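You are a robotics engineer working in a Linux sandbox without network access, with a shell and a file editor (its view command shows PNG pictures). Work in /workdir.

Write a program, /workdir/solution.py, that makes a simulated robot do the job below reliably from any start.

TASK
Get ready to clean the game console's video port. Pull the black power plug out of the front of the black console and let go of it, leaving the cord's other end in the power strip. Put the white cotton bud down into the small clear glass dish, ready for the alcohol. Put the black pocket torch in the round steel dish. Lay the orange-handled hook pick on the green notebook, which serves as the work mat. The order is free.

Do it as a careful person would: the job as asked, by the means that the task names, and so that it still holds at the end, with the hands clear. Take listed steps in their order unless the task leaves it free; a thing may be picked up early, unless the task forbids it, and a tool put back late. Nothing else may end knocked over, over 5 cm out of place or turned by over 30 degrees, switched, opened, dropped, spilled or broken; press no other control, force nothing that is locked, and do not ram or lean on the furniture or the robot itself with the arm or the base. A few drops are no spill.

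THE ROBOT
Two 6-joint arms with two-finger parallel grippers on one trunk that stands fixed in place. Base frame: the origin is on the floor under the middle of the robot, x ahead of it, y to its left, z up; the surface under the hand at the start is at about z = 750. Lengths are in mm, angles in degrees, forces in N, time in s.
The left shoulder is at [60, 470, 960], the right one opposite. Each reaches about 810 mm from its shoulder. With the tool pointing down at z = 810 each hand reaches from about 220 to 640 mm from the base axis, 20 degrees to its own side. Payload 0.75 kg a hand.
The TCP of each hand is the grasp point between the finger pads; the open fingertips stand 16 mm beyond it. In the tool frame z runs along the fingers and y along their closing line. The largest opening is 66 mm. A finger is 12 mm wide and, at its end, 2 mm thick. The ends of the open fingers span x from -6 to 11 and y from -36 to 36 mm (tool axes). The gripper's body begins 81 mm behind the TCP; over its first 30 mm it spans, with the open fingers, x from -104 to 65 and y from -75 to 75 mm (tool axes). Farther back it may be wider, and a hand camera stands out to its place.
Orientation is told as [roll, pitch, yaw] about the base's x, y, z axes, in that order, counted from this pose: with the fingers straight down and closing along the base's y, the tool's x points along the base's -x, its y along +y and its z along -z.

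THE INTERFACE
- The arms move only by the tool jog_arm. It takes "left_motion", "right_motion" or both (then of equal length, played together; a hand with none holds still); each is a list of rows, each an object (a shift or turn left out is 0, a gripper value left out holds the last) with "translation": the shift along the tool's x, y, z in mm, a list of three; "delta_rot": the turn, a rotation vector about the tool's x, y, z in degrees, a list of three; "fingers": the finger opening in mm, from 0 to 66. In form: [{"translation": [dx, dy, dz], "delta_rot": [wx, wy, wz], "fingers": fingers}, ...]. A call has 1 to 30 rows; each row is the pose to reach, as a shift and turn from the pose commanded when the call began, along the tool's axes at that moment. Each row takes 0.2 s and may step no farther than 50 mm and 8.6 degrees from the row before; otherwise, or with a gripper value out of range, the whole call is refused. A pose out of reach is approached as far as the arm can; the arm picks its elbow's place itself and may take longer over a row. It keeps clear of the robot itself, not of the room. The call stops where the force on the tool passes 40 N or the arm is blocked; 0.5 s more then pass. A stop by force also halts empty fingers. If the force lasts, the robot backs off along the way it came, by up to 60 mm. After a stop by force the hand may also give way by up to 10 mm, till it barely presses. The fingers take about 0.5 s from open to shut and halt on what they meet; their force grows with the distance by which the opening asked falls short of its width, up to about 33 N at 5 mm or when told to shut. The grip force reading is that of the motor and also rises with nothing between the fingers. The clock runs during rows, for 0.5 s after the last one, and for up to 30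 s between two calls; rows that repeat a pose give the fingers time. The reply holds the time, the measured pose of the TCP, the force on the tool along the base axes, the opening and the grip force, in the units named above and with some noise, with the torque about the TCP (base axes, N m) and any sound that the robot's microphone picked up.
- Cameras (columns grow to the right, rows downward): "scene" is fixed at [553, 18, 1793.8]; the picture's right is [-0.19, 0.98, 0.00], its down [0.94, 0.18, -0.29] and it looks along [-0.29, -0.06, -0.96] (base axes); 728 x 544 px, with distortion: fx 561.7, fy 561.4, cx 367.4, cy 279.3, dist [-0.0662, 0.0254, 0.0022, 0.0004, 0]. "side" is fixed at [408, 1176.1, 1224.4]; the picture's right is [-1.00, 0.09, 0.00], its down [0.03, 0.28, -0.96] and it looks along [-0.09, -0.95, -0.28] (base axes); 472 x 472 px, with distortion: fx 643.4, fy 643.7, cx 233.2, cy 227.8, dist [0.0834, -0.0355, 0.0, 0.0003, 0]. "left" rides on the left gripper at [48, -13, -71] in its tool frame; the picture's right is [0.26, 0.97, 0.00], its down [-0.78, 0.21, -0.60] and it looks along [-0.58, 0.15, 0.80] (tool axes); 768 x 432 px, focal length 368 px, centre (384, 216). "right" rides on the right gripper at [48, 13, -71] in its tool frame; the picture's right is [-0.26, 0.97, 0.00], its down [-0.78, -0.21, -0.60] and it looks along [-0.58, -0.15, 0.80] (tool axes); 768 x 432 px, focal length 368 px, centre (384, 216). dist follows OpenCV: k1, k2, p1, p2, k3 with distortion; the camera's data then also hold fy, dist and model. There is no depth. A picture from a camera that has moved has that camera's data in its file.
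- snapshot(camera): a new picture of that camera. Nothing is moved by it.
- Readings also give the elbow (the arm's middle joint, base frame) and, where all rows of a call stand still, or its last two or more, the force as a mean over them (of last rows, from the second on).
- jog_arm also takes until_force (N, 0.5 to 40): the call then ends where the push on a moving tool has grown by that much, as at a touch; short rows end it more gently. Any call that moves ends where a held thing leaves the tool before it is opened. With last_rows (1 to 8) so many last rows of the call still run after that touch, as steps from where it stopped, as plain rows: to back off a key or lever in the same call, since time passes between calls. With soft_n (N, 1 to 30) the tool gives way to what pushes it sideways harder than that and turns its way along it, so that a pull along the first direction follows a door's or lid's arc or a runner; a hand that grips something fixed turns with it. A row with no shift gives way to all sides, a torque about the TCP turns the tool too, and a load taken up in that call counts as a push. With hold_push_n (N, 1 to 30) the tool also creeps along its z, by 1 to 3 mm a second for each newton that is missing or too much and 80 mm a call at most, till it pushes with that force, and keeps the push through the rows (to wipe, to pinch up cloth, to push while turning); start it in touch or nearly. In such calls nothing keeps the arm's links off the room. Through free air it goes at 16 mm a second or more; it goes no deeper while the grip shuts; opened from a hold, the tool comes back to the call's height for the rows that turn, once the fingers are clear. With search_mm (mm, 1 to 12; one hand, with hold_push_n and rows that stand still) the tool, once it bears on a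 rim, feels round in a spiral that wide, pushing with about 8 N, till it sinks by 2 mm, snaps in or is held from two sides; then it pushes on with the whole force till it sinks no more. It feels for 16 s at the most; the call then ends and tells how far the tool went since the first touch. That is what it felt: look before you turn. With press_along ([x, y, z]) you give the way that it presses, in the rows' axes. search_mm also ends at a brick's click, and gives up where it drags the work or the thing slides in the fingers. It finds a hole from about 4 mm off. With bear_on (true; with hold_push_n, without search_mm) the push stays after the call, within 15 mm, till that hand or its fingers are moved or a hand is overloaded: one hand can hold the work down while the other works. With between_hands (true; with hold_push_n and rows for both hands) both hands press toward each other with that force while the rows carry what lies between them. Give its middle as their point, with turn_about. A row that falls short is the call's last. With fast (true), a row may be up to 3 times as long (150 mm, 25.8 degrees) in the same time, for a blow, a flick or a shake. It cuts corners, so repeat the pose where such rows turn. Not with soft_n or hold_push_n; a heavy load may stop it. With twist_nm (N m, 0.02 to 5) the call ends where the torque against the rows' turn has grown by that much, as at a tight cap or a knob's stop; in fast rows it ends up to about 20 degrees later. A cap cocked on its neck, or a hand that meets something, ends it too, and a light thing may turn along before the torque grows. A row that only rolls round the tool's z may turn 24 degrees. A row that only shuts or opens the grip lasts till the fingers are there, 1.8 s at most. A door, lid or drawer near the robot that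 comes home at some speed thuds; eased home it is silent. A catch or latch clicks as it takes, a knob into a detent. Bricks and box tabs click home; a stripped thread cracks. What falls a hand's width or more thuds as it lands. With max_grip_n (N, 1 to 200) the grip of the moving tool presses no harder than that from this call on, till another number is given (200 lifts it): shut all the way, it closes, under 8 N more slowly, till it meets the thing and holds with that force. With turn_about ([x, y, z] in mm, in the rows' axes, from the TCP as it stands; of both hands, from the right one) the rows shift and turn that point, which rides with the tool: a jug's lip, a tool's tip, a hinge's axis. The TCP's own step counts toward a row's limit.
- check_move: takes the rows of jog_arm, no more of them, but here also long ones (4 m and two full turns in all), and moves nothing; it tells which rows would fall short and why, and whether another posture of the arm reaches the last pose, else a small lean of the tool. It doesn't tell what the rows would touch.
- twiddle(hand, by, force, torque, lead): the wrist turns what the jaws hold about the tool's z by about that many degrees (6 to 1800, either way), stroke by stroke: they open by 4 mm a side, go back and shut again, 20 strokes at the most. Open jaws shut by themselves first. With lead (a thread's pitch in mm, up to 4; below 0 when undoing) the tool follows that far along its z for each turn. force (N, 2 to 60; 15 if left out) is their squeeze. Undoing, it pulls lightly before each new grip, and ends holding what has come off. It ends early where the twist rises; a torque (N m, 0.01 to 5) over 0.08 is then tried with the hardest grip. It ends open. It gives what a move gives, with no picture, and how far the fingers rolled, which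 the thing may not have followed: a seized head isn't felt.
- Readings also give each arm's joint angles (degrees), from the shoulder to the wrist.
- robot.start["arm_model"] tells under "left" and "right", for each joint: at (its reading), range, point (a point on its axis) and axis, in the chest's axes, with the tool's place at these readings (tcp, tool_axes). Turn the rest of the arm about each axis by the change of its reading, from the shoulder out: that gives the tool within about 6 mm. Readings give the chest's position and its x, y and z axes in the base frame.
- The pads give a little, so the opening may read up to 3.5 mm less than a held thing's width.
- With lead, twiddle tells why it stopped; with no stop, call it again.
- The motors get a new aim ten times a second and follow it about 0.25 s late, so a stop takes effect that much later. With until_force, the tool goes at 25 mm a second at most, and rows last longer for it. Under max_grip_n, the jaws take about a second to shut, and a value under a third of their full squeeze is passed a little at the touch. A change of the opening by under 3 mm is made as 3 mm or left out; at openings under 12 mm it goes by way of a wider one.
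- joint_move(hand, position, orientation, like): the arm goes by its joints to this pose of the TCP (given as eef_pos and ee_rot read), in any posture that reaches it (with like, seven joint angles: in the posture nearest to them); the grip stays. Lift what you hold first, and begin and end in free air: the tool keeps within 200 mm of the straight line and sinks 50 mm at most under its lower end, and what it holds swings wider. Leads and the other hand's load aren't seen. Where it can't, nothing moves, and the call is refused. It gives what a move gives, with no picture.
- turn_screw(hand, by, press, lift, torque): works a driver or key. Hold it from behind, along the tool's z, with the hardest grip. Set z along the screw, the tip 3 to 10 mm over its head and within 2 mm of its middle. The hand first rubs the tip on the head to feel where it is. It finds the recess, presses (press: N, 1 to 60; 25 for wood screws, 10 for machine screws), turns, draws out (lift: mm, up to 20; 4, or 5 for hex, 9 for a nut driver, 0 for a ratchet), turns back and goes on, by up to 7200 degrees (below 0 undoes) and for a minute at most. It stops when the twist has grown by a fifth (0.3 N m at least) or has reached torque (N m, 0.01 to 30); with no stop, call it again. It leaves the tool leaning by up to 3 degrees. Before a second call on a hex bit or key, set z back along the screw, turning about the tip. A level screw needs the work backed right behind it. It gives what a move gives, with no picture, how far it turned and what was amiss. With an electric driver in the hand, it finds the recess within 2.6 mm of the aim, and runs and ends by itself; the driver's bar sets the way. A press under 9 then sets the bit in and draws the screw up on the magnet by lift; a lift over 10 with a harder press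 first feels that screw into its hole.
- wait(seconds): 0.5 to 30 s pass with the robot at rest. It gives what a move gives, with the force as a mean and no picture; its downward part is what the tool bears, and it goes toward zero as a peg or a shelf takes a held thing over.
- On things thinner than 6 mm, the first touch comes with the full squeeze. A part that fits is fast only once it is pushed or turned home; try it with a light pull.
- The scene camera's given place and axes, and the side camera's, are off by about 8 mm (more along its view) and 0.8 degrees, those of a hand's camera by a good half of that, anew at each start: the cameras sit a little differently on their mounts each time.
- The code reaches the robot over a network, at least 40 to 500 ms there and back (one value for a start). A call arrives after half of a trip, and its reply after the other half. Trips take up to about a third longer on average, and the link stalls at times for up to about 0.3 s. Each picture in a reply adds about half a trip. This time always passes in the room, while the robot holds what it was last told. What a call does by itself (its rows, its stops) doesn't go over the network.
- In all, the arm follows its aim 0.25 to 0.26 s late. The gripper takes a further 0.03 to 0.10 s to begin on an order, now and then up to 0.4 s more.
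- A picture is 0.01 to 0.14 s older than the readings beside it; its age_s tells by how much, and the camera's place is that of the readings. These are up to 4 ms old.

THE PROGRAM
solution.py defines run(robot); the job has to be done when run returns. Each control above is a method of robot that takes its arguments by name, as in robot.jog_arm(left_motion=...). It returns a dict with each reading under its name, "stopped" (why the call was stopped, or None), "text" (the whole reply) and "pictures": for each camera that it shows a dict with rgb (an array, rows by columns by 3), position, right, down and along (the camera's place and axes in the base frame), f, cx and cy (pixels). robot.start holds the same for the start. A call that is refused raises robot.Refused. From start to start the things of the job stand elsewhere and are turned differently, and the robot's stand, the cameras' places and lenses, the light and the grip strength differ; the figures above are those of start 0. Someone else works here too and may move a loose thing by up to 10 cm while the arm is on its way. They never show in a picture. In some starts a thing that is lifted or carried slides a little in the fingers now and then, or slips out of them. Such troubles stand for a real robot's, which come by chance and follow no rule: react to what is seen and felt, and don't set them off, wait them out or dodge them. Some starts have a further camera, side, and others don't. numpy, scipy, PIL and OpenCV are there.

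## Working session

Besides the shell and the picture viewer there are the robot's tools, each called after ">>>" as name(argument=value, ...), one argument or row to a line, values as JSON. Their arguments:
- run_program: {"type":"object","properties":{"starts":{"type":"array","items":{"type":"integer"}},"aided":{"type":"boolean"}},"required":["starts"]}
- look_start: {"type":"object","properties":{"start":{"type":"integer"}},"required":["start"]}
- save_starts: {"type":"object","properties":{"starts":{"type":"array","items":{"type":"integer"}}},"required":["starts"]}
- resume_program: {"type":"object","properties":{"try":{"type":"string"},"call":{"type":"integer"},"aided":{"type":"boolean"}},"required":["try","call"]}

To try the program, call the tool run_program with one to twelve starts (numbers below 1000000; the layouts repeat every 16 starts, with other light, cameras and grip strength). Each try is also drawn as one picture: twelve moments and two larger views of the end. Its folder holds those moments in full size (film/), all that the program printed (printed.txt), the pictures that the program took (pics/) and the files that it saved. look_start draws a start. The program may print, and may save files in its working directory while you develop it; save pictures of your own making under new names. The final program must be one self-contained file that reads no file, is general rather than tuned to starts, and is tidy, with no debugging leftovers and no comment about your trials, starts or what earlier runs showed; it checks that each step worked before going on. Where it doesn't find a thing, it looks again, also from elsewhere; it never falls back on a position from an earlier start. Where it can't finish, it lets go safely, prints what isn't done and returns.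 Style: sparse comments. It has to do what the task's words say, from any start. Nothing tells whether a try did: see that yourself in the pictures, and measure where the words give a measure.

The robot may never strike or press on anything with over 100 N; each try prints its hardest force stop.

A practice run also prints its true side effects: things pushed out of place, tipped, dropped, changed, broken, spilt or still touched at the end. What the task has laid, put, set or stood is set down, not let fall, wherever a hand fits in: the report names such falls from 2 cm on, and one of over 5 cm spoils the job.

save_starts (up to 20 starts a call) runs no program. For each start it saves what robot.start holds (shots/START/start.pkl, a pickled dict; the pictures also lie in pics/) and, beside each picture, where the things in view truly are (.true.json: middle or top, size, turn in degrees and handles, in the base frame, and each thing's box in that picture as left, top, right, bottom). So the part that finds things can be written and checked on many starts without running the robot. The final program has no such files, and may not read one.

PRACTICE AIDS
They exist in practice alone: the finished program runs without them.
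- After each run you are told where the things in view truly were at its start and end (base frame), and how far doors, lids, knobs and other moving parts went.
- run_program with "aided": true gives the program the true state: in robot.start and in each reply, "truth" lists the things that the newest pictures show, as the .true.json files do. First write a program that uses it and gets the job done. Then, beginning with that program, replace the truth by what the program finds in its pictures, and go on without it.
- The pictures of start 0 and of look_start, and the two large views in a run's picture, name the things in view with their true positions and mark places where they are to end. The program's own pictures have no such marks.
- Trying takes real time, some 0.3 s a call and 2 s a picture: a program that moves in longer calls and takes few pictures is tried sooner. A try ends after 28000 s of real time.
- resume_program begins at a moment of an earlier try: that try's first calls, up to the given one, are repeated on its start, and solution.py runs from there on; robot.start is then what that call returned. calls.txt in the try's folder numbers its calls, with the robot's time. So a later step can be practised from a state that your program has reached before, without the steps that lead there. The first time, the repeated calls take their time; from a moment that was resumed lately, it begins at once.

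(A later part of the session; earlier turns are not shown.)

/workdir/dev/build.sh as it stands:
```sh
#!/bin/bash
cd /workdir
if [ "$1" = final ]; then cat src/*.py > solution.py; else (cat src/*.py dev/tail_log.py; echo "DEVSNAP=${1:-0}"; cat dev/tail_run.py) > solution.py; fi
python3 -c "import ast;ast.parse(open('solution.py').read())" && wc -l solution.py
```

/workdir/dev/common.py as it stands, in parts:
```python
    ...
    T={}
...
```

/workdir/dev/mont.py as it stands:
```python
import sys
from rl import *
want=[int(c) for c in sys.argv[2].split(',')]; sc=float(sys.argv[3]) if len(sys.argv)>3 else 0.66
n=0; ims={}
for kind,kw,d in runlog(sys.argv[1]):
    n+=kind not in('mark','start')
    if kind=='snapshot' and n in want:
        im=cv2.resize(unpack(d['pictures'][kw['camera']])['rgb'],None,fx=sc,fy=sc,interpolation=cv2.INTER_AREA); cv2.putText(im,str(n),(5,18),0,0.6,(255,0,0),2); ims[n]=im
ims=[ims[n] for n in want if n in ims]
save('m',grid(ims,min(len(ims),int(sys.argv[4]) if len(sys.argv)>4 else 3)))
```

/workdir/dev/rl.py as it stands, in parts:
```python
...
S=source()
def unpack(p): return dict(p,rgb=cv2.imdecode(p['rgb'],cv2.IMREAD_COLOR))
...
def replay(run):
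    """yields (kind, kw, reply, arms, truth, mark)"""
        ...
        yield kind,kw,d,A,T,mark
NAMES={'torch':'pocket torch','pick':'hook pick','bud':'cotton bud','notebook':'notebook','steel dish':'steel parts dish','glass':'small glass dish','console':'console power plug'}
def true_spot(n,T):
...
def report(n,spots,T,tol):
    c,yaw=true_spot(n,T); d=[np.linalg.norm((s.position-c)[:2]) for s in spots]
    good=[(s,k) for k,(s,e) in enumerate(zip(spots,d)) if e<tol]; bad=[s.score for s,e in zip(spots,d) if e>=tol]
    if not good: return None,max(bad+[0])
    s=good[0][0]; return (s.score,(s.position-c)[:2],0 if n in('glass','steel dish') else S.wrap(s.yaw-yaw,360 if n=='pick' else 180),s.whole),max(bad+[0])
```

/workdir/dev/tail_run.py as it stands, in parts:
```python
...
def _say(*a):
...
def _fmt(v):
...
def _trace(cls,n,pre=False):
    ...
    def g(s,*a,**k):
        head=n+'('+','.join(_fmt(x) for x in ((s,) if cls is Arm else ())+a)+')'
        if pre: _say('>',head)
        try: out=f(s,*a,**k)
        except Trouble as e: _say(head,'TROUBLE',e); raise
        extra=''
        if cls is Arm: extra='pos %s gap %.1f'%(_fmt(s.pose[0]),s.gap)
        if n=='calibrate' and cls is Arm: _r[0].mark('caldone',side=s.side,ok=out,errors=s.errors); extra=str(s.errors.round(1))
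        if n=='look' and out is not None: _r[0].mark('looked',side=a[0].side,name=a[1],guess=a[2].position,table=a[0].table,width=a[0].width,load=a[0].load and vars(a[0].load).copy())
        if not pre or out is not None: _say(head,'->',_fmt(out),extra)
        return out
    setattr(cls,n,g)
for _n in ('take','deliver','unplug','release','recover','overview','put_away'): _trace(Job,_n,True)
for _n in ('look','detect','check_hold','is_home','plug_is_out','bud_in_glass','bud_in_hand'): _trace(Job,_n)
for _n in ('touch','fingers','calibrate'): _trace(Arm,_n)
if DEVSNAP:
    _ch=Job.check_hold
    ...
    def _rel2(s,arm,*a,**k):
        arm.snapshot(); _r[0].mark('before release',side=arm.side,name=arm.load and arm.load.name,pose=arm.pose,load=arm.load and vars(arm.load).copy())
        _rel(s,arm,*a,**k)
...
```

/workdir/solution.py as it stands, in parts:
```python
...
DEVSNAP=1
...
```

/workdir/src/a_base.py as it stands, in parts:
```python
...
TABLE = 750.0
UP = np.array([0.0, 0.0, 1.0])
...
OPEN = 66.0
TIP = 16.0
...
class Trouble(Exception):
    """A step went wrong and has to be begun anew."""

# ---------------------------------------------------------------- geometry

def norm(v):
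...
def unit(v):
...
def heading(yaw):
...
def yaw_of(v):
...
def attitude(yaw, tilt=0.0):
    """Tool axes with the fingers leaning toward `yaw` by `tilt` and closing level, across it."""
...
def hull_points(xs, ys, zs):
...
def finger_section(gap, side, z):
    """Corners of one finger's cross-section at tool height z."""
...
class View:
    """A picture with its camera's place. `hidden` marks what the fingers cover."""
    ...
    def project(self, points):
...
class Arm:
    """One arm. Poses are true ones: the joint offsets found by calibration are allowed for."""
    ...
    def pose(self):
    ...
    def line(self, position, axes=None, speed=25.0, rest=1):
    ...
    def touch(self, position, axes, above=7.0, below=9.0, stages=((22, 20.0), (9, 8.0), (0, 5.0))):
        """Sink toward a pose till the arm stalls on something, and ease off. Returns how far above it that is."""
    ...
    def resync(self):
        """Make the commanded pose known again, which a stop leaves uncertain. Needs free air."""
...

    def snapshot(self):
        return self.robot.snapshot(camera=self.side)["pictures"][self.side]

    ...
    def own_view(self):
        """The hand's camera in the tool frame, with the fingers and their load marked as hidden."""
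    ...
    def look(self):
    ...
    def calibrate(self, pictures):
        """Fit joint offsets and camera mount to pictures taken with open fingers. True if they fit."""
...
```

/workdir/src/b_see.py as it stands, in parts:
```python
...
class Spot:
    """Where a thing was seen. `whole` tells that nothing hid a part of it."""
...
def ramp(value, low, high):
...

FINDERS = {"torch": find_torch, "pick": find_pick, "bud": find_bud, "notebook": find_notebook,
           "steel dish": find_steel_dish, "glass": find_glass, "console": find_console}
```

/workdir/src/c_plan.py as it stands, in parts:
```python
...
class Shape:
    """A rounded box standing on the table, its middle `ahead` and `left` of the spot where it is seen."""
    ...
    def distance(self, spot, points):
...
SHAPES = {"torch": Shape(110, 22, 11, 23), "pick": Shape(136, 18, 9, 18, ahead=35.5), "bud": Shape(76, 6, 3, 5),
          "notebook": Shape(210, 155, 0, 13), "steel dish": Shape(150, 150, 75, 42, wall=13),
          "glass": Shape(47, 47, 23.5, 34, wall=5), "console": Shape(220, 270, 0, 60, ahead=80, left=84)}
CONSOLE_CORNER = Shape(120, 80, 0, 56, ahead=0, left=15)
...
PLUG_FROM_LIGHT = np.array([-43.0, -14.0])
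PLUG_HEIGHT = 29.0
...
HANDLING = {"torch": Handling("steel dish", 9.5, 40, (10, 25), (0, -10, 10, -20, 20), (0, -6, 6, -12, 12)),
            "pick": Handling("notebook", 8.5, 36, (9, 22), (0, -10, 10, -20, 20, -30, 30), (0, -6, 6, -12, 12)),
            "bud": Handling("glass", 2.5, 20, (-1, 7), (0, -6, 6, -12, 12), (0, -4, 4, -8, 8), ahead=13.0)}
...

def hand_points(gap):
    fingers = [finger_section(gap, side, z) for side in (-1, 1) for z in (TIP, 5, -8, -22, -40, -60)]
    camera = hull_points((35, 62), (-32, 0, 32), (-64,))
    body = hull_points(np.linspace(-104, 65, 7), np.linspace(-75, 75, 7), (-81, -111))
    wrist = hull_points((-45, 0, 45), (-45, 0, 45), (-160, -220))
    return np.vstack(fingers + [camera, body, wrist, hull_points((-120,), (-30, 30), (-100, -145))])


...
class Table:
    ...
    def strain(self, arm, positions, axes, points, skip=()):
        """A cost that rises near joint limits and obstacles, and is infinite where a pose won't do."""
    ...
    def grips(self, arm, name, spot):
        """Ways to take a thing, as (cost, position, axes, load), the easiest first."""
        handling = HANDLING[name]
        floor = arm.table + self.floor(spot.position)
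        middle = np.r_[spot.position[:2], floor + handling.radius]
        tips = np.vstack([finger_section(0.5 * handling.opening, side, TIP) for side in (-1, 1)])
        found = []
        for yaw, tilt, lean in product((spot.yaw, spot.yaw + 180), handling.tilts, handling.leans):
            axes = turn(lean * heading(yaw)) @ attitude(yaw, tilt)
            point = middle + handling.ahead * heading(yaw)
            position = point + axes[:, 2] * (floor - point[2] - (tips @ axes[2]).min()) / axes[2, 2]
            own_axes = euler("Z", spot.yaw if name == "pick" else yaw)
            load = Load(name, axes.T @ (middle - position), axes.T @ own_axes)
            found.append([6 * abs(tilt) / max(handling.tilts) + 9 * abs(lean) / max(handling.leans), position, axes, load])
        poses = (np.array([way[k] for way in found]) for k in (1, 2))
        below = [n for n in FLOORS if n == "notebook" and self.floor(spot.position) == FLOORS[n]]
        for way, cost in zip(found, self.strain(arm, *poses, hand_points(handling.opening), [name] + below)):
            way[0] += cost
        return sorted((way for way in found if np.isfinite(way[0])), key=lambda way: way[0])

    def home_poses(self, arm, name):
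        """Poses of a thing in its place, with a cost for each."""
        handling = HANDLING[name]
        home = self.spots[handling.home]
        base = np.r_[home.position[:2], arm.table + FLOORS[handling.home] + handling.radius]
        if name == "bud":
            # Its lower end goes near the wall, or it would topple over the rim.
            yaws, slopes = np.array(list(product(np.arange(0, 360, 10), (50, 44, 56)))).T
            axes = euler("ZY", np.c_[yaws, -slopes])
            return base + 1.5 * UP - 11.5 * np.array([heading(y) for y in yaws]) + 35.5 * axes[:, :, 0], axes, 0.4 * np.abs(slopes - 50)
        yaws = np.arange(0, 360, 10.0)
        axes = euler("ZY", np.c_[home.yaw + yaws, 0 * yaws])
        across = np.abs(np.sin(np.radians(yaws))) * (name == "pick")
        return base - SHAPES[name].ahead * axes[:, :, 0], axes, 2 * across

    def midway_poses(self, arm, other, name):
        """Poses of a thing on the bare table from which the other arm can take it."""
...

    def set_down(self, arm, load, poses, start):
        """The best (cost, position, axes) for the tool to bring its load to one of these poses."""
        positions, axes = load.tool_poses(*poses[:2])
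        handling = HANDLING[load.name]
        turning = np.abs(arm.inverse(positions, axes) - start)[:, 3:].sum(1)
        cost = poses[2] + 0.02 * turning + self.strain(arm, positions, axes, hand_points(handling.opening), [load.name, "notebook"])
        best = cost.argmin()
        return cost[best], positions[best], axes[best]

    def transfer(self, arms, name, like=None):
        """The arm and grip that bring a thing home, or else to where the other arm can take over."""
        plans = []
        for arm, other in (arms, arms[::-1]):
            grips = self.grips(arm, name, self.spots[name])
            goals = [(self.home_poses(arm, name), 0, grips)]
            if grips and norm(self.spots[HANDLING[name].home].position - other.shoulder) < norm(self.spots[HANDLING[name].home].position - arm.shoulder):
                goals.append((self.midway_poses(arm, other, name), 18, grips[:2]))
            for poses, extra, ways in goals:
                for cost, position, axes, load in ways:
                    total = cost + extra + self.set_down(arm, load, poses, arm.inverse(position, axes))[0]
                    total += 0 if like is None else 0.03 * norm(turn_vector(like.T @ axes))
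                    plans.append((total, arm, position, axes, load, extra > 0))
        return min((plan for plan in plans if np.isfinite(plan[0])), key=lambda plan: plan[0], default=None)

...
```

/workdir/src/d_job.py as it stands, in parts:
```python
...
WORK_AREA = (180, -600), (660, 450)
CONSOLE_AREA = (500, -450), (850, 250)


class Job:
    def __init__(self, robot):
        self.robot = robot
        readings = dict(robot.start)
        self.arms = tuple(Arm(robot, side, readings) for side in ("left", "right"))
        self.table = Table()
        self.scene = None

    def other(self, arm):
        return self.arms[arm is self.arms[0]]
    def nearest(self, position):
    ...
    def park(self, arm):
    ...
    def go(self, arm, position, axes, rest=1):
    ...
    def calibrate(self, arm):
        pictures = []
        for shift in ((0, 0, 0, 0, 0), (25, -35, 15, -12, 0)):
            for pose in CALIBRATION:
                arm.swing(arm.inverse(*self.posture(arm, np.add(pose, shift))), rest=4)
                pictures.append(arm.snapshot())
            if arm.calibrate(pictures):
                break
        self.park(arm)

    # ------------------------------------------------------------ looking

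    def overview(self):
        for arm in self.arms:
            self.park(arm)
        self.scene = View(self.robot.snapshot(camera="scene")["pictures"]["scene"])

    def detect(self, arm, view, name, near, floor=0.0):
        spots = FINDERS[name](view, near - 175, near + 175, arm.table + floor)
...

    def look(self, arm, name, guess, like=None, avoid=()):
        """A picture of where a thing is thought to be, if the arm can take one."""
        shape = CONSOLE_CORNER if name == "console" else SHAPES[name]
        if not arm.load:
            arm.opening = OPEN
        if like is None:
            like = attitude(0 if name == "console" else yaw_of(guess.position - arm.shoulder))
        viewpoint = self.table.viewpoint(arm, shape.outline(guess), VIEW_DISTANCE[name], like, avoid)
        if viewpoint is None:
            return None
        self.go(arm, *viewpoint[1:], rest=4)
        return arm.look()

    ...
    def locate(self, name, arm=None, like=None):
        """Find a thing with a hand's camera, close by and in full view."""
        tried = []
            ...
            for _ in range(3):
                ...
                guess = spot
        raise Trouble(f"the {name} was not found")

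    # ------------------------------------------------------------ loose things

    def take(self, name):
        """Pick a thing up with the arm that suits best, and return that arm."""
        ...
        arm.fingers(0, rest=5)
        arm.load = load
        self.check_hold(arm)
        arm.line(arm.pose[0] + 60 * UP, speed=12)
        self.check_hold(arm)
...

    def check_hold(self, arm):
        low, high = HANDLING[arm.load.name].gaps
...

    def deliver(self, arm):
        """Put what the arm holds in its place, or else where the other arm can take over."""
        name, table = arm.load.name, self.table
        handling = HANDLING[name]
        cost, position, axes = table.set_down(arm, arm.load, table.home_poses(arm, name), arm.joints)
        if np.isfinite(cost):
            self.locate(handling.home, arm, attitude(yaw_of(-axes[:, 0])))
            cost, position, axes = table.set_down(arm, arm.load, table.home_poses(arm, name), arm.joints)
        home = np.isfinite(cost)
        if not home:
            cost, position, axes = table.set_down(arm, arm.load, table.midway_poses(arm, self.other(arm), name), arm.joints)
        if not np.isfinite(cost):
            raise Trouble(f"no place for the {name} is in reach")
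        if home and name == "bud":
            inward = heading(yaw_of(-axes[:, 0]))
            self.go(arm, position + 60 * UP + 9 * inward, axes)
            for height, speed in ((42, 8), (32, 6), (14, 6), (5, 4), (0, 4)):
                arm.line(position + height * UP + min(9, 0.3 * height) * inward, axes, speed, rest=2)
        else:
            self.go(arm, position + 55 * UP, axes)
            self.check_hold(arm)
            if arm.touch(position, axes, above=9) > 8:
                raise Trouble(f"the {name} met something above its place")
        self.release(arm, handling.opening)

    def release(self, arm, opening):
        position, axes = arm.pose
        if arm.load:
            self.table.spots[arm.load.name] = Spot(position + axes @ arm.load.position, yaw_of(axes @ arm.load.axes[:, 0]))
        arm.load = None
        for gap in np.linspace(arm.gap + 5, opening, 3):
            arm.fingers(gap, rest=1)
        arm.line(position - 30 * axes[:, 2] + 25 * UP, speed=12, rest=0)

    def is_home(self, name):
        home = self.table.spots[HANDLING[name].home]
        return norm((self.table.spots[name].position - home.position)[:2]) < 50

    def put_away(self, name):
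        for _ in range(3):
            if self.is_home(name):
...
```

```bash
cd /workdir; sed -n '18,200p' runs/007_start0/trace.txt | cut -c1-150 | grep -v "look(\|check_hold"; cd dev; cat > held.py <<'E'
from rl import *
n=0
for kind,kw,d,A,T,mark in replay(sys.argv[1]):
    n+=kind not in('mark','start')
    if kind=='mark' and kw['tag'] in('inhand','before release'):
        p,R=kw['pose']; name=kw['name']
        if name:
            ld=kw['load']; t=T[NAMES[name]]; q=p+R@(ld['position']+ld['axes'][:,0]*S.SHAPES[name].ahead)
            print(n,kw['tag'],name,'believed',q,'true',t['centre'],'tilt',t['tilt'],'yaw',t['yaw'],round(S.yaw_of(R@ld['axes'][:,0])), 'diff',q-t['centre'])
        else: print(n,'plug',p,T['console power plug'])
E
python3 held.py 007
```

```text
 116.3 c57 > put_away(torch)
 116.3 c57 is_home(torch) -> False 
 116.3 c57 > take(torch)
 120.2 c59 detect(right,view,torch,[435.0, -220.8, 760.0],0.0) -> Spot(434,-218|89 s1.10) 
 133.3 c70 touch(right,[434.5, -218.0, 766.0],R(y89 t-0)) -> 1.2 pos [435.3, -219.2, 767.2] gap 39.3
 135.3 c71 fingers(right,0) -> None pos [436.4, -219.2, 767.3] gap 16.5
 138.1 c73 take(torch) -> right 
 138.1 c73 > deliver(right)
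 142.1 c75 detect(right,view,steel dish,[303.0, -314.0, 791.0],0.0) -> Spot(303,-317|0 s0.97) 
 157.7 c88 touch(right,[301.8, -317.0, 780.7],R(y0 t-0)) -> 0.4 pos [303.0, -317.0, 781.1] gap 16.2
 157.7 c89 > release(right,40)
 159.1 c90 fingers(right,21.2) -> None pos [303.0, -317.0, 781.1] gap 22.1
 160.3 c91 fingers(right,30.6) -> None pos [303.1, -315.3, 781.0] gap 30.9
 161.5 c92 fingers(right,40.0) -> None pos [303.0, -314.1, 781.3] gap 39.4
 163.7 c93 is_home(torch) -> True 
 163.7 c93 > unplug()
 167.6 c95 detect(right,view,console,[654.6, -82.2, 806.0],0.0) -> Spot(653,-83|0 s0.97) 
 169.8 c97 detect(right,view,console,[653.2, -82.7, 807.2],0.0) -> Spot(653,-82|0 s0.93) 
 181.6 c103 fingers(right,0) -> None pos [604.4, -97.1, 786.1] gap 20.8
 199.5 c115 touch(right,[564.4, -97.3, 766.1],R(y0 t45)) -> 3.8 pos [567.6, -96.7, 769.9] gap 20.8
 199.5 c116 > release(right,42)
 200.8 c117 fingers(right,25.8) -> None pos [567.4, -96.5, 769.8] gap 26.3
 202.0 c118 fingers(right,33.9) -> None pos [567.1, -95.2, 769.8] gap 34.1
 203.2 c119 fingers(right,42.0) -> None pos [566.5, -94.2, 770.1] gap 41.9
 205.7 c120 > put_away(pick)
 205.7 c120 is_home(pick) -> False 
 205.7 c120 > take(pick)
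 220.8 c125 detect(left,view,pick,[233.2, -116.3, 758.5],0.0) -> Spot(234,-116|79 s0.95) 
 236.9 c137 touch(left,[234.1, -114.2, 766.8],R(y-101 t10)) -> -3.2 pos [234.5, -114.7, 763.6] gap 36.0
 238.9 c138 fingers(left,0) -> None pos [231.9, -114.6, 763.3] gap 15.5
 241.5 c140 take(pick) -> left 
 241.5 c140 > deliver(left)
 250.3 c144 detect(left,view,notebook,[329.0, 236.0, 763.0],0.0) -> Spot(322,238|70 s0.61 part) 
 256.1 c147 detect(left,view,notebook,[322.0, 238.0, 759.8],0.0) -> Spot(327,240|70 s0.83) 
 270.7 c158 touch(left,[338.8, 272.4, 776.6],R(y70 t10)) -> 1.4 pos [339.2, 271.9, 778.0] gap 14.2
 270.7 c159 > release(left,36)
 272.9 c160 fingers(left,19.2) -> None pos [339.1, 272.0, 777.9] gap 19.2
 273.9 c161 fingers(left,27.6) -> None pos [339.0, 272.3, 778.0] gap 27.2
 275.3 c162 fingers(left,36.0) -> None pos [338.8, 272.4, 778.1] gap 36.1
 277.5 c163 is_home(pick) -> True 
 277.5 c163 > put_away(bud)
 277.5 c163 is_home(bud) -> False 
 277.5 c163 > take(bud)
 289.0 c167 detect(right,view,bud,[331.0, -21.8, 752.5],0.0) -> Spot(331,-21|81 s0.88) 
 303.1 c177 touch(right,[332.6, -8.6, 767.2],R(y81 t-0)) -> 0.2 pos [330.1, -10.4, 767.5] gap 20.2
 305.1 c178 fingers(right,0) -> None pos [332.5, -10.4, 767.1] gap 1.0
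 307.9 c180 take(bud) -> right 
 307.9 c180 > deliver(right)
 312.8 c182 detect(right,view,glass,[390.4, -81.4, 783.5],0.0) -> Spot(389,-81|0 s0.88) 
 325.6 c189 > release(right,20)
 326.9 c190 fingers(right,6.0) -> None pos [384.8, -74.3, 804.4] gap 6.0
 328.1 c191 fingers(right,13.0) -> None pos [384.9, -74.3, 804.4] gap 13.0
 329.3 c192 fingers(right,20.0) -> None pos [385.0, -74.2, 804.4] gap 20.0
 331.5 c193 is_home(bud) -> True 
73 inhand torch believed [ 438.  -215.9  821.9] true [436.0, -218.0, 822.0] tilt 2 yaw -91.0 89 diff [ 2.   2.1 -0.1]
77 inhand torch believed [ 306.3 -315.2  834.3] true [301.0, -315.0, 834.0] tilt 0 yaw 179.0 0 diff [ 5.3 -0.2  0.3]
89 before release torch believed [ 304.3 -317.   774.6] true [299.0, -317.0, 775.0] tilt 1 yaw 180.0 0 diff [ 5.3  0.  -0.4]
116 plug [567.6 -96.7 769.9] {'name': 'console power plug', 'centre': [571.0, -97.0, 763.0], 'size': [22.0, 14.0, 51.0], 'yaw': -90.0, 'tilt': 91, 'foot_top_z': [755.0, 770.0]}
140 inhand pick believed [239.2 -77.6 800.2] true [229.0, -76.0, 804.0] tilt 2 yaw 79.0 79 diff [10.2 -1.6 -3.8]
149 inhand pick believed [327.8 238.6 827. ] true [323.0, 237.0, 830.0] tilt 20 yaw -109.0 -110 diff [ 4.8  1.6 -3. ]
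159 before release pick believed [327.3 239.6 769.7] true [323.0, 238.0, 774.0] tilt 24 yaw -110.0 -110 diff [ 4.3  1.6 -4.3]
180 inhand bud believed [328.5 -18.9 813.5] true [327.0, -21.0, 812.0] tilt 1 yaw -99.0 81 diff [1.5 2.1 1.5]
189 before release bud believed [383.  -71.6 788.4] true [382.0, -73.0, 786.0] tilt 51 yaw -50.0 131 diff [1.  1.4 2.4]
```

View /workdir/runs/007_start0/film.png

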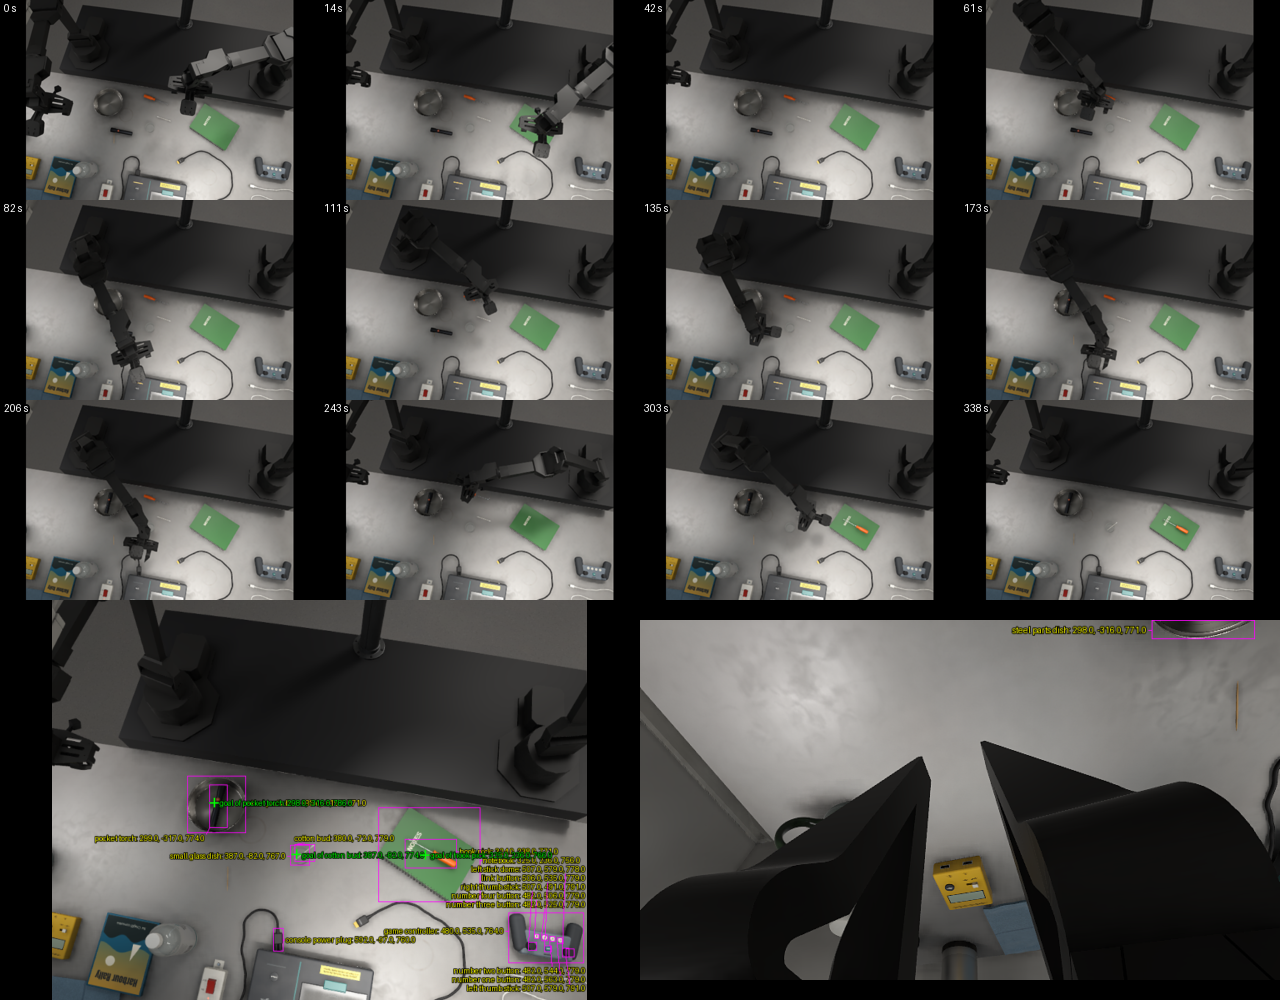

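```bash
cd /workdir/dev; python3 jt.py 007 103 116; python3 mont.py 007 116,149,167,180,182,189
```

```text
103 r q [ 42. -21.  50. -50.  38.  79.] dq [-0.1   0.05 -0.07  0.2  -0.04 -0.24] lead [-0.24 -0.36 -0.98  0.33  0.07 -0.42] [604.4 -97.1 786.1]
104 r q [ 42. -21.  51. -51.  37.  80.] dq [ 0.05 -0.24  0.68 -1.07 -0.39  0.8 ] lead [ 0.3  -2.25  1.28  0.08 -0.26  1.07] [603.8 -97.5 786.2]
105 r q [ 42. -23.  53. -52.  37.  82.] dq [ 0.55 -1.34  2.41 -0.26 -0.24  1.92] lead [ 0.13 -1.71  0.26  0.8   0.22  0.06] [594.8 -97.1 786.5]
106 r q [ 43. -23.  56. -53.  37.  84.] dq [ 0.54 -0.43  2.43 -1.25 -0.49  1.92] lead [ 0.07 -2.05 -0.25 -0.01  0.11 -0.25] [585.1 -98.5 778.1]
107 r q [ 44. -24.  58. -55.  37.  86.] dq [ 0.59 -0.79  2.11 -1.57  0.08  2.18] lead [ 0.15 -2.95 -0.07 -0.21  0.11 -0.07] [577.3 -99.8 776. ]
108 r q [ 45. -27.  61. -57.  36.  89.] dq [ 1.07 -2.61  3.66 -2.22 -0.42  3.14] lead [ 0.29 -3.14  0.27 -0.71  0.11  0.7 ] [565.4 -97.2 785.4]
109 r q [ 45. -26.  62. -59.  36.  92.] dq [ 0.32  0.78  0.55 -2.05 -0.15  2.69] lead [ 0.1  -0.31 -0.15 -0.09 -0.13 -0.08] [562.5 -97.7 776.6]
110 r q [ 45. -25.  61. -59.  36.  93.] dq [-0.27  0.92 -0.83 -0.64 -0.41  0.59] lead [-0.18 -0.35 -0.81  0.26 -0.18 -0.31] [566.2 -97.5 772.5]
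111 r q [ 45. -25.  61. -60.  36.  93.] dq [-0.01  0.15  0.04 -0.24 -0.2   0.28] lead [-0.17 -0.25 -0.91  0.27 -0.07 -0.31] [566.1 -97.3 771. ]
112 r q [ 45. -25.  61. -60.  35.  94.] dq [ 0.01  0.17  0.02 -0.58 -0.14  0.72] lead [-0.18 -0.16 -1.    0.63 -0.03 -0.75] [566.4 -97.2 769.9]
113 r q [ 45. -25.  61. -60.  35.  94.] dq [ 0.01  0.08 -0.09 -0.15  0.05  0.05] lead [-0.19  0.01 -0.98  0.56 -0.17 -0.53] [566.6 -97.1 769.8]
114 r q [ 45. -24.  61. -60.  35.  94.] dq [-0.03  0.14 -0.26 -0.02  0.05 -0.07] lead [-0.17  0.13 -0.79  0.35 -0.31 -0.19] [567.5 -96.8 769.9]
115 r q [ 45. -24.  61. -60.  35.  93.] dq [ 0.    0.02 -0.05  0.03  0.01 -0.04] lead [-0.17 -0.28 -0.63  0.66 -0.19 -0.56] [567.6 -96.7 769.9]
```

View /workdir/view/m.png

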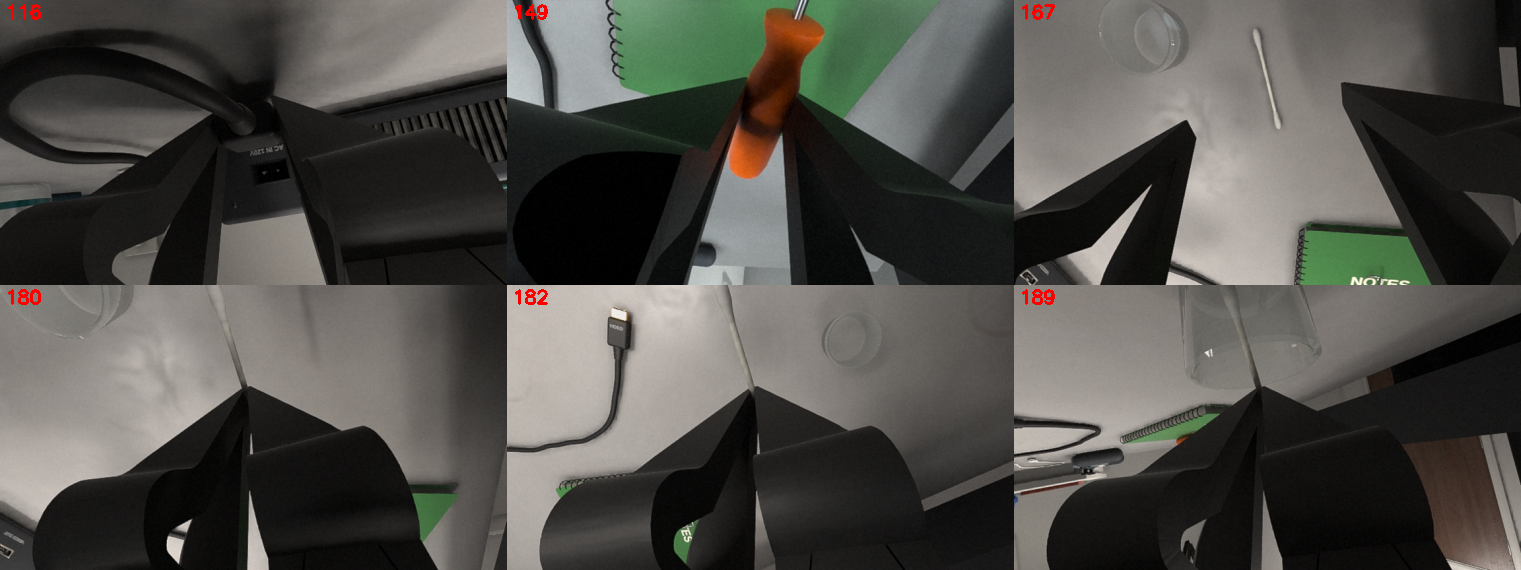

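```bash
cd /workdir; python3 - <<'E'
p='/workdir/src/a_base.py'; s=open(p).read()
s=s.replace('''# ---------------------------------------------------------------- geometry
''','''class Missing(Trouble):
    """A thing was looked for all over the table and not found."""


# ---------------------------------------------------------------- geometry
''')
open(p,'w').write(s)

p='/workdir/src/c_plan.py'; s=open(p).read()
s=s.replace('''def hand_points(gap):
    fingers = [finger_section(gap, side, z) for side in (-1, 1) for z in (TIP, 5, -8, -22, -40, -60)]
''','''def fingertips(gap):
    return hull_points((-6, 11), (-gap / 2 - 2.5, gap / 2 + 2.5), (TIP,))


def hand_points(gap):
    fingers = [fingertips(gap)] + [finger_section(gap, side, z) for side in (-1, 1) for z in (TIP, 5, -8, -22, -40, -60)]
''')
s=s.replace("tips = np.vstack([finger_section(0.5 * handling.opening, side, TIP) for side in (-1, 1)])","tips = fingertips(0.8 * handling.opening)")
s=s.replace("base + 1.5 * UP - 11.5","base + 3 * UP - 11.5")
open(p,'w').write(s)

p='/workdir/src/b_see.py'; s=open(p).read()
s=s.replace('''FINDERS = {''','''def leaning_bud(views, glass, z):
    """How well all views show a bud that stands on the glass's floor and leans on its rim."""
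    x, y, yaws = np.array(list(product(range(-18, 19, 2), range(-18, 19, 2), np.radians(range(0, 360, 3))))).T
    feet, level = np.c_[x, y], np.c_[np.cos(yaws), np.sin(yaws)]
    along = (feet * level).sum(1)
    run = np.sqrt(np.maximum(along ** 2 + 22 ** 2 - x ** 2 - y ** 2, 0)) - along
    keep = (norm(feet) < 19) & (run > 15)
    feet, ways = np.c_[feet, 0 * x + 8][keep], unit(np.c_[level * run[:, None], 0 * x + 28][keep])
    points = np.r_[glass[:2], z] + feet[:, None] + ways[:, None] * np.linspace(4, 68, 17)[:, None]
    scores = []
    for view in views:
        gray = cv2.GaussianBlur(view.rgb.mean(2).astype(np.float32), (0, 0), 1.5)
        ground = cv2.morphologyEx(gray, cv2.MORPH_OPEN, cv2.getStructuringElement(cv2.MORPH_ELLIPSE, (19, 19)))
        evidence = cv2.dilate(ramp((gray - ground) / (ground + 15), 0.03, 0.1), np.ones((3, 3), np.uint8)) * (1 - view.hidden)
        scores.append(cv2.remap(evidence, view.project(points).astype(np.float32), None, cv2.INTER_LINEAR).mean(1))
    return float(np.min(scores, axis=0).max())


def stick_in_fingers(view):
    """How clearly a picture, with its camera in the tool frame, shows a thin stick running out of the shut fingers."""
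    along = np.linspace(13, 33, 60)[:, None]
    gray = np.log(cv2.GaussianBlur(view.rgb.mean(2).astype(np.float32), (0, 0), 1.0) + 15)
    best = 0.0
    for slope in np.linspace(-0.15, 0.15, 21):
        across = np.linspace(-5, 5, 41) + slope * along
        points = np.stack([along + 0 * across, across, 0 * across + TIP - 2.5], -1)
        profile = np.median(cv2.remap(gray, view.project(points).astype(np.float32), None, cv2.INTER_LINEAR), axis=0)
        best = max(best, np.abs(2 * profile[8:-8] - profile[:-16] - profile[16:]).max() / 2 - np.abs(profile[0] - profile[-1]) / 2)
    return best


FINDERS = {''')
open(p,'w').write(s)

p='/workdir/src/d_job.py'; s=open(p).read()
s=s.replace('raise Trouble(f"the {name} was not found")','raise Missing(f"the {name} was not found")')
s=s.replace('''    def look(self, arm, name, guess, like=None, avoid=()):
        """A picture of where a thing is thought to be, if the arm can take one."""
        shape = CONSOLE_CORNER if name == "console" else SHAPES[name]
''','''    def look(self, arm, name, guess, like=None, avoid=(), shape=None):
        """A picture of where a thing is thought to be, if the arm can take one."""
        shape = shape or (CONSOLE_CORNER if name == "console" else SHAPES[name])
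''')
i=s.index("    def check_hold(self, arm):"); j=s.index("    def deliver(self, arm):")
s=s[:i]+'''    def holds(self, arm):
        low, high = HANDLING[arm.load.name].gaps
        if arm.load.name == "bud" and arm.gap < high:
            own = arm.own_view()
            return stick_in_fingers(View(arm.snapshot(), own.position, own.axes)) > 0.03
        return low <= arm.gap <= high

    def check_hold(self, arm):
        if not self.holds(arm):
            raise Trouble(f"the {arm.load.name} is not in the fingers")

    def forget_load(self, arm):
        position, axes = arm.pose
        self.table.spots[arm.load.name] = Spot(position + axes @ arm.load.position, yaw_of(axes @ arm.load.axes[:, 0]))
        arm.load = None

'''+s[j:]
s=s.replace('''        arm.load = load
        self.check_hold(arm)
        arm.line''','''        if not handling.gaps[0] <= arm.gap <= handling.gaps[1]:
            raise Trouble(f"the fingers did not shut on the {name}")
        arm.load = load
        arm.line''')
i=s.index("    def deliver(self, arm):")
s=s[:i]+'''    def deliver(self, arm):
        """Put what the arm holds in its place, or else where the other arm can take over."""
        name, table = arm.load.name, self.table
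        cost, position, axes = table.set_down(arm, table.home_poses(arm, name))
        if np.isfinite(cost):
            self.locate(HANDLING[name].home, arm, attitude(yaw_of(-axes[:, 0])))
            cost, position, axes = table.set_down(arm, table.home_poses(arm, name))
        if not np.isfinite(cost):
            self.lay_aside(arm, self.other(arm))
        elif name == "bud":
            self.stand_bud(arm, position, axes)
        else:
            self.lay(arm, position, axes)

    def lay(self, arm, position, axes):
        self.go(arm, position + 55 * UP, axes)
        self.check_hold(arm)
        if arm.touch(position, axes, above=9) > 8:
            raise Trouble(f"the {arm.load.name} met something above its place")
        self.release(arm, HANDLING[arm.load.name].opening)

    def lay_aside(self, arm, *takers):
        for taker in (*takers, arm):
            cost, position, axes = self.table.set_down(arm, self.table.midway_poses(arm, taker, arm.load.name))
            if np.isfinite(cost):
                return self.lay(arm, position, axes)
        raise Trouble(f"no place for the {arm.load.name} is in reach")

    def stand_bud(self, arm, position, axes):
        inward = heading(yaw_of(-axes[:, 0]))
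        self.go(arm, position + 60 * UP + 9 * inward, axes)
        self.check_hold(arm)
        for height, speed in ((42, 8), (32, 6), (14, 6), (5, 4), (0, 4)):
            arm.line(position + height * UP + min(9, 0.3 * height) * inward, axes, speed, rest=2)
        self.release(arm, 16)

    def release(self, arm, opening):
        position, axes = arm.pose
        if arm.load:
            self.forget_load(arm)
        for gap in np.linspace(arm.gap + 5, max(opening, arm.gap + 12), 3):
            arm.fingers(min(gap, OPEN), rest=1)
        arm.line(position - 30 * axes[:, 2] + 25 * UP, speed=12, rest=0)

    def bud_in_glass(self):
        glass = self.locate("glass")
        arm, views = self.nearest(glass.position), []
        for _ in range(3):
            view = self.look(arm, "glass", glass, None, [v.position for v in views], GLASS_AND_BUD)
            if view is None:
                break
            if any(leaning_bud((view, other), glass.position, arm.table) > 0.6 for other in views):
                return True
            views.append(view)
        return False

    def is_home(self, name):
        """Look whether a thing lies in its place. What was last seen far from it doesn't."""
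        home = HANDLING[name].home
        if norm((self.known(name).position - self.known(home).position)[:2]) > SHAPES[home].length / 2 + 20:
            return False
        if name == "bud":
            return self.bud_in_glass()
        place, spot, shape = self.locate(home), self.locate(name), SHAPES[name]
        ends = spot.position + np.outer(shape.ahead + np.array([-0.5, 0.5]) * shape.length, heading(spot.yaw))
        return replace(SHAPES[home], wall=np.inf, height=200).distance(place, ends).max() < -6

    def put_away(self, name):
        """One move toward having a thing in its place. True once it is seen there."""
        arm = next((arm for arm in self.arms if arm.load), None)
        if arm is None and self.is_home(name):
            return True
        self.deliver(arm or self.take(name))
        return False

    # ------------------------------------------------------------ the plug

    def plug_grip(self, console):
        ahead = heading(console.yaw)
        tilts = np.arange(20, 56, 5)
        axes = np.array([attitude(console.yaw, tilt) for tilt in tilts])
        plug = (console.position + PLUG_FROM_LIGHT @ [ahead, heading(console.yaw + 90)])[:2]
        ways = []
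        for arm in self.arms:
            positions = np.r_[plug, arm.table + PLUG_HEIGHT] - 9 * axes[:, :, 2]
            cost = sum(self.table.strain(arm, positions + shift, axes, hand_points(42), ["console"])
                       for shift in (0, -PULL * ahead - 16 * UP))
            ways += zip(cost + 0.1 * np.abs(tilts - 35), [arm] * len(tilts), positions, axes)
        cost, *way = min(ways, key=lambda way: way[0])
        if not np.isfinite(cost):
            raise Trouble("the plug is out of reach")
        return way

    def pull(self, arm, ahead):
        """Draw the held plug straight back, more briskly if the force limit ends a gentle pull."""
        start, axes = arm.pose
        for speed in (4, 8, 16, 24):
            try:
                arm.line(start - PULL * ahead, axes, speed)
            except Trouble:
                arm.fingers(0)
            if not 15 < arm.gap < 26:
                raise Trouble("the plug slipped from the fingers")
            if (start - arm.pose[0]) @ ahead > 0.7 * PULL:
                return
        raise Trouble("the plug does not come out")

    def unplug(self):
        if self.unplugged:
            return True
        console = self.locate("console", self.plug_grip(self.known("console"))[0])
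        arm, position, axes = self.plug_grip(console)
        ahead = heading(console.yaw)
        arm.opening = 42.0
        self.go(arm, position - 30 * axes[:, 2] + 35 * UP, axes)
        for back, speed in ((30, 12), (14, 8), (5, 5), (0, 4)):
            arm.line(position - back * axes[:, 2], axes, speed, rest=2)
        arm.fingers(0, rest=5)
        if 15 < arm.gap < 26:
            self.pulled = True
            self.pull(arm, ahead)
            lowest = (fingertips(arm.gap) @ axes[2]).min()
            arm.touch(np.r_[(position - PULL * ahead)[:2], arm.table - lowest], axes, above=4, stages=((6, 5.0), (0, 5.0)))
        elif not self.pulled or arm.gap > 12:
            raise Trouble("the fingers did not shut on the plug")
        self.release(arm, 42)
        self.unplugged = norm(self.locate("console", arm).position - console.position) < 0.5 * PULL
        return self.unplugged

    # ------------------------------------------------------------ the whole

    def recover(self):
        """After trouble: find out what the hands hold, and bring them into free air."""
        for arm in self.arms:
            for _ in range(3):
                try:
                    if arm.load and not self.holds(arm):
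                        self.forget_load(arm)
                    if arm.load:
                        arm.line(arm.pose[0] + max(0, TABLE + 80 - arm.pose[0][2]) * UP, speed=12)
                    elif arm.pose[0][2] < TABLE + 80:
                        self.release(arm, arm.gap)
                    arm.resync()
                    break
                except Trouble:
                    continue

    def persist(self, step, *args, tries=9):
        """Repeat a step until it is seen to be done. Returns what stood in its way, if anything."""
        reason = "it did not hold"
        while tries > 0:
            tries -= 1
            try:
                if step(*args):
                    return None
            except Trouble as trouble:
                reason = str(trouble)
                tries -= 4 * isinstance(trouble, Missing)
                self.recover()
        return reason

    def empty_hands(self):
        for arm in self.arms:
            if arm.load:
                self.lay_aside(arm)
        return True

    def stand_back(self):
        for arm in self.arms:
            self.park(arm)
        return True

    def do(self):
        for arm in self.arms:
            arm.resync()
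        self.persist(self.overview)
        for arm in self.arms:
            self.persist(self.calibrate, arm, tries=3)
        for name in ("console", "notebook", "steel dish", "torch", "glass", "pick", "bud"):
            self.persist(self.known, name, tries=2)
        steps = {"the torch is not in the steel dish": (self.put_away, "torch"), "the plug is not pulled": (self.unplug,),
                 "the pick is not on the notebook": (self.put_away, "pick"), "the bud is not in the glass": (self.put_away, "bud")}
        # The second round looks at everything again and mends what has changed.
        reasons = {}
        for lack, step in [*steps.items()] * 2:
            reasons[lack] = self.persist(*step)
            self.persist(self.empty_hands, tries=3)
        self.persist(self.stand_back, tries=3)
        for lack, reason in reasons.items():
            if reason:
                print(f"Not done: {lack} ({reason}).")


def run(robot):
    Job(robot).do()
'''
s=s.replace('''        self.scene = None
''','''        self.scene = None
        self.pulled = self.unplugged = False
''',1)
s=s.replace('''        self.scene = View(self.robot.snapshot(camera="scene")["pictures"]["scene"])
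''','''        self.scene = View(self.robot.snapshot(camera="scene")["pictures"]["scene"])
        return True
''')
s=s.replace("        self.scene = None\n","        self.scene = View(robot.start[\"pictures\"][\"scene\"])\n")
s=s.replace('''            if arm.calibrate(pictures):
                break
        self.park(arm)
''','''            if arm.calibrate(pictures):
                break
        self.park(arm)
        return True
''')
s=s.replace('''    # ------------------------------------------------------------ loose things
''','''    def known(self, name):
        return self.table.spots.get(name) or self.locate(name)

    # ------------------------------------------------------------ loose things
''')
s=s.replace('CONSOLE_AREA = (500, -450), (850, 250)\n','CONSOLE_AREA = (500, -450), (850, 250)\nGLASS_AND_BUD = Shape(80, 80, 40, 45)\nPULL = 36.0\n')
open(p,'w').write(s)
p='/workdir/src/c_plan.py'; s=open(p).read()
s=s.replace('''    def set_down(self, arm, load, poses, start):
        """The best (cost, position, axes) for the tool to bring its load to one of these poses."""
''','''    def set_down(self, arm, poses, load=None, start=None):
        """The best (cost, position, axes) for the tool to bring its load to one of these poses."""
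        load, start = (arm.load, arm.joints) if load is None else (load, start)
''').replace("self.set_down(arm, load, poses, arm.inverse","self.set_down(arm, poses, load, arm.inverse")
open(p,'w').write(s)

p='/workdir/dev/tail_run.py'; s=open(p).read()
s=s.replace("('take','deliver','unplug','release','recover','overview','put_away')","('take','deliver','unplug','release','recover','overview','pull','lay_aside')")
s=s.replace("('look','detect','check_hold','is_home','plug_is_out','bud_in_glass','bud_in_hand')","('look','detect','holds','is_home')")
s=s.replace("if DEVSNAP:","""def _ftrace(n):
    f=globals()[n]
    def g(*a):
        out=f(*a); _say(n,'%.3f'%out); return out
    globals()[n]=g
_ftrace('leaning_bud'); _ftrace('stick_in_fingers')
_jog=Arm.jog
def _jog2(s,*a,**k):
    out=_jog(s,*a,**k)
    if out: _say('STOPPED',s.side,out,'pos',_fmt(s.pose[0]),'gap',s.gap)
    return out
Arm.jog=_jog2
if DEVSNAP:""")
s=s.replace("extra='pos %s gap %.1f'%(_fmt(s.pose[0]),s.gap)","extra='pos %s gap %.1f F%.0f'%(_fmt(s.pose[0]),s.gap,s.readings[s.side+'_gripper_force'])")
open(p,'w').write(s)
E
dev/build.sh 1; cd dev; python3 - <<'E'
from rl import *
n=0
for kind,kw,d,A,T,mark in replay('007'):
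    n+=kind not in('mark','start')
    if kind=='snapshot' and n in (180,182,189,167,57,53):
        a=A[kw['camera']]; own=a.own_view(); print(n,S.stick_in_fingers(S.View(unpack(d['pictures'][kw['camera']]),own.position,own.axes)))
E
```

```text
1387 solution.py
53 0.019923925
57 0.1469307
167 0.26496053
180 0.23681092
182 0.23502064
189 0.3454237
```

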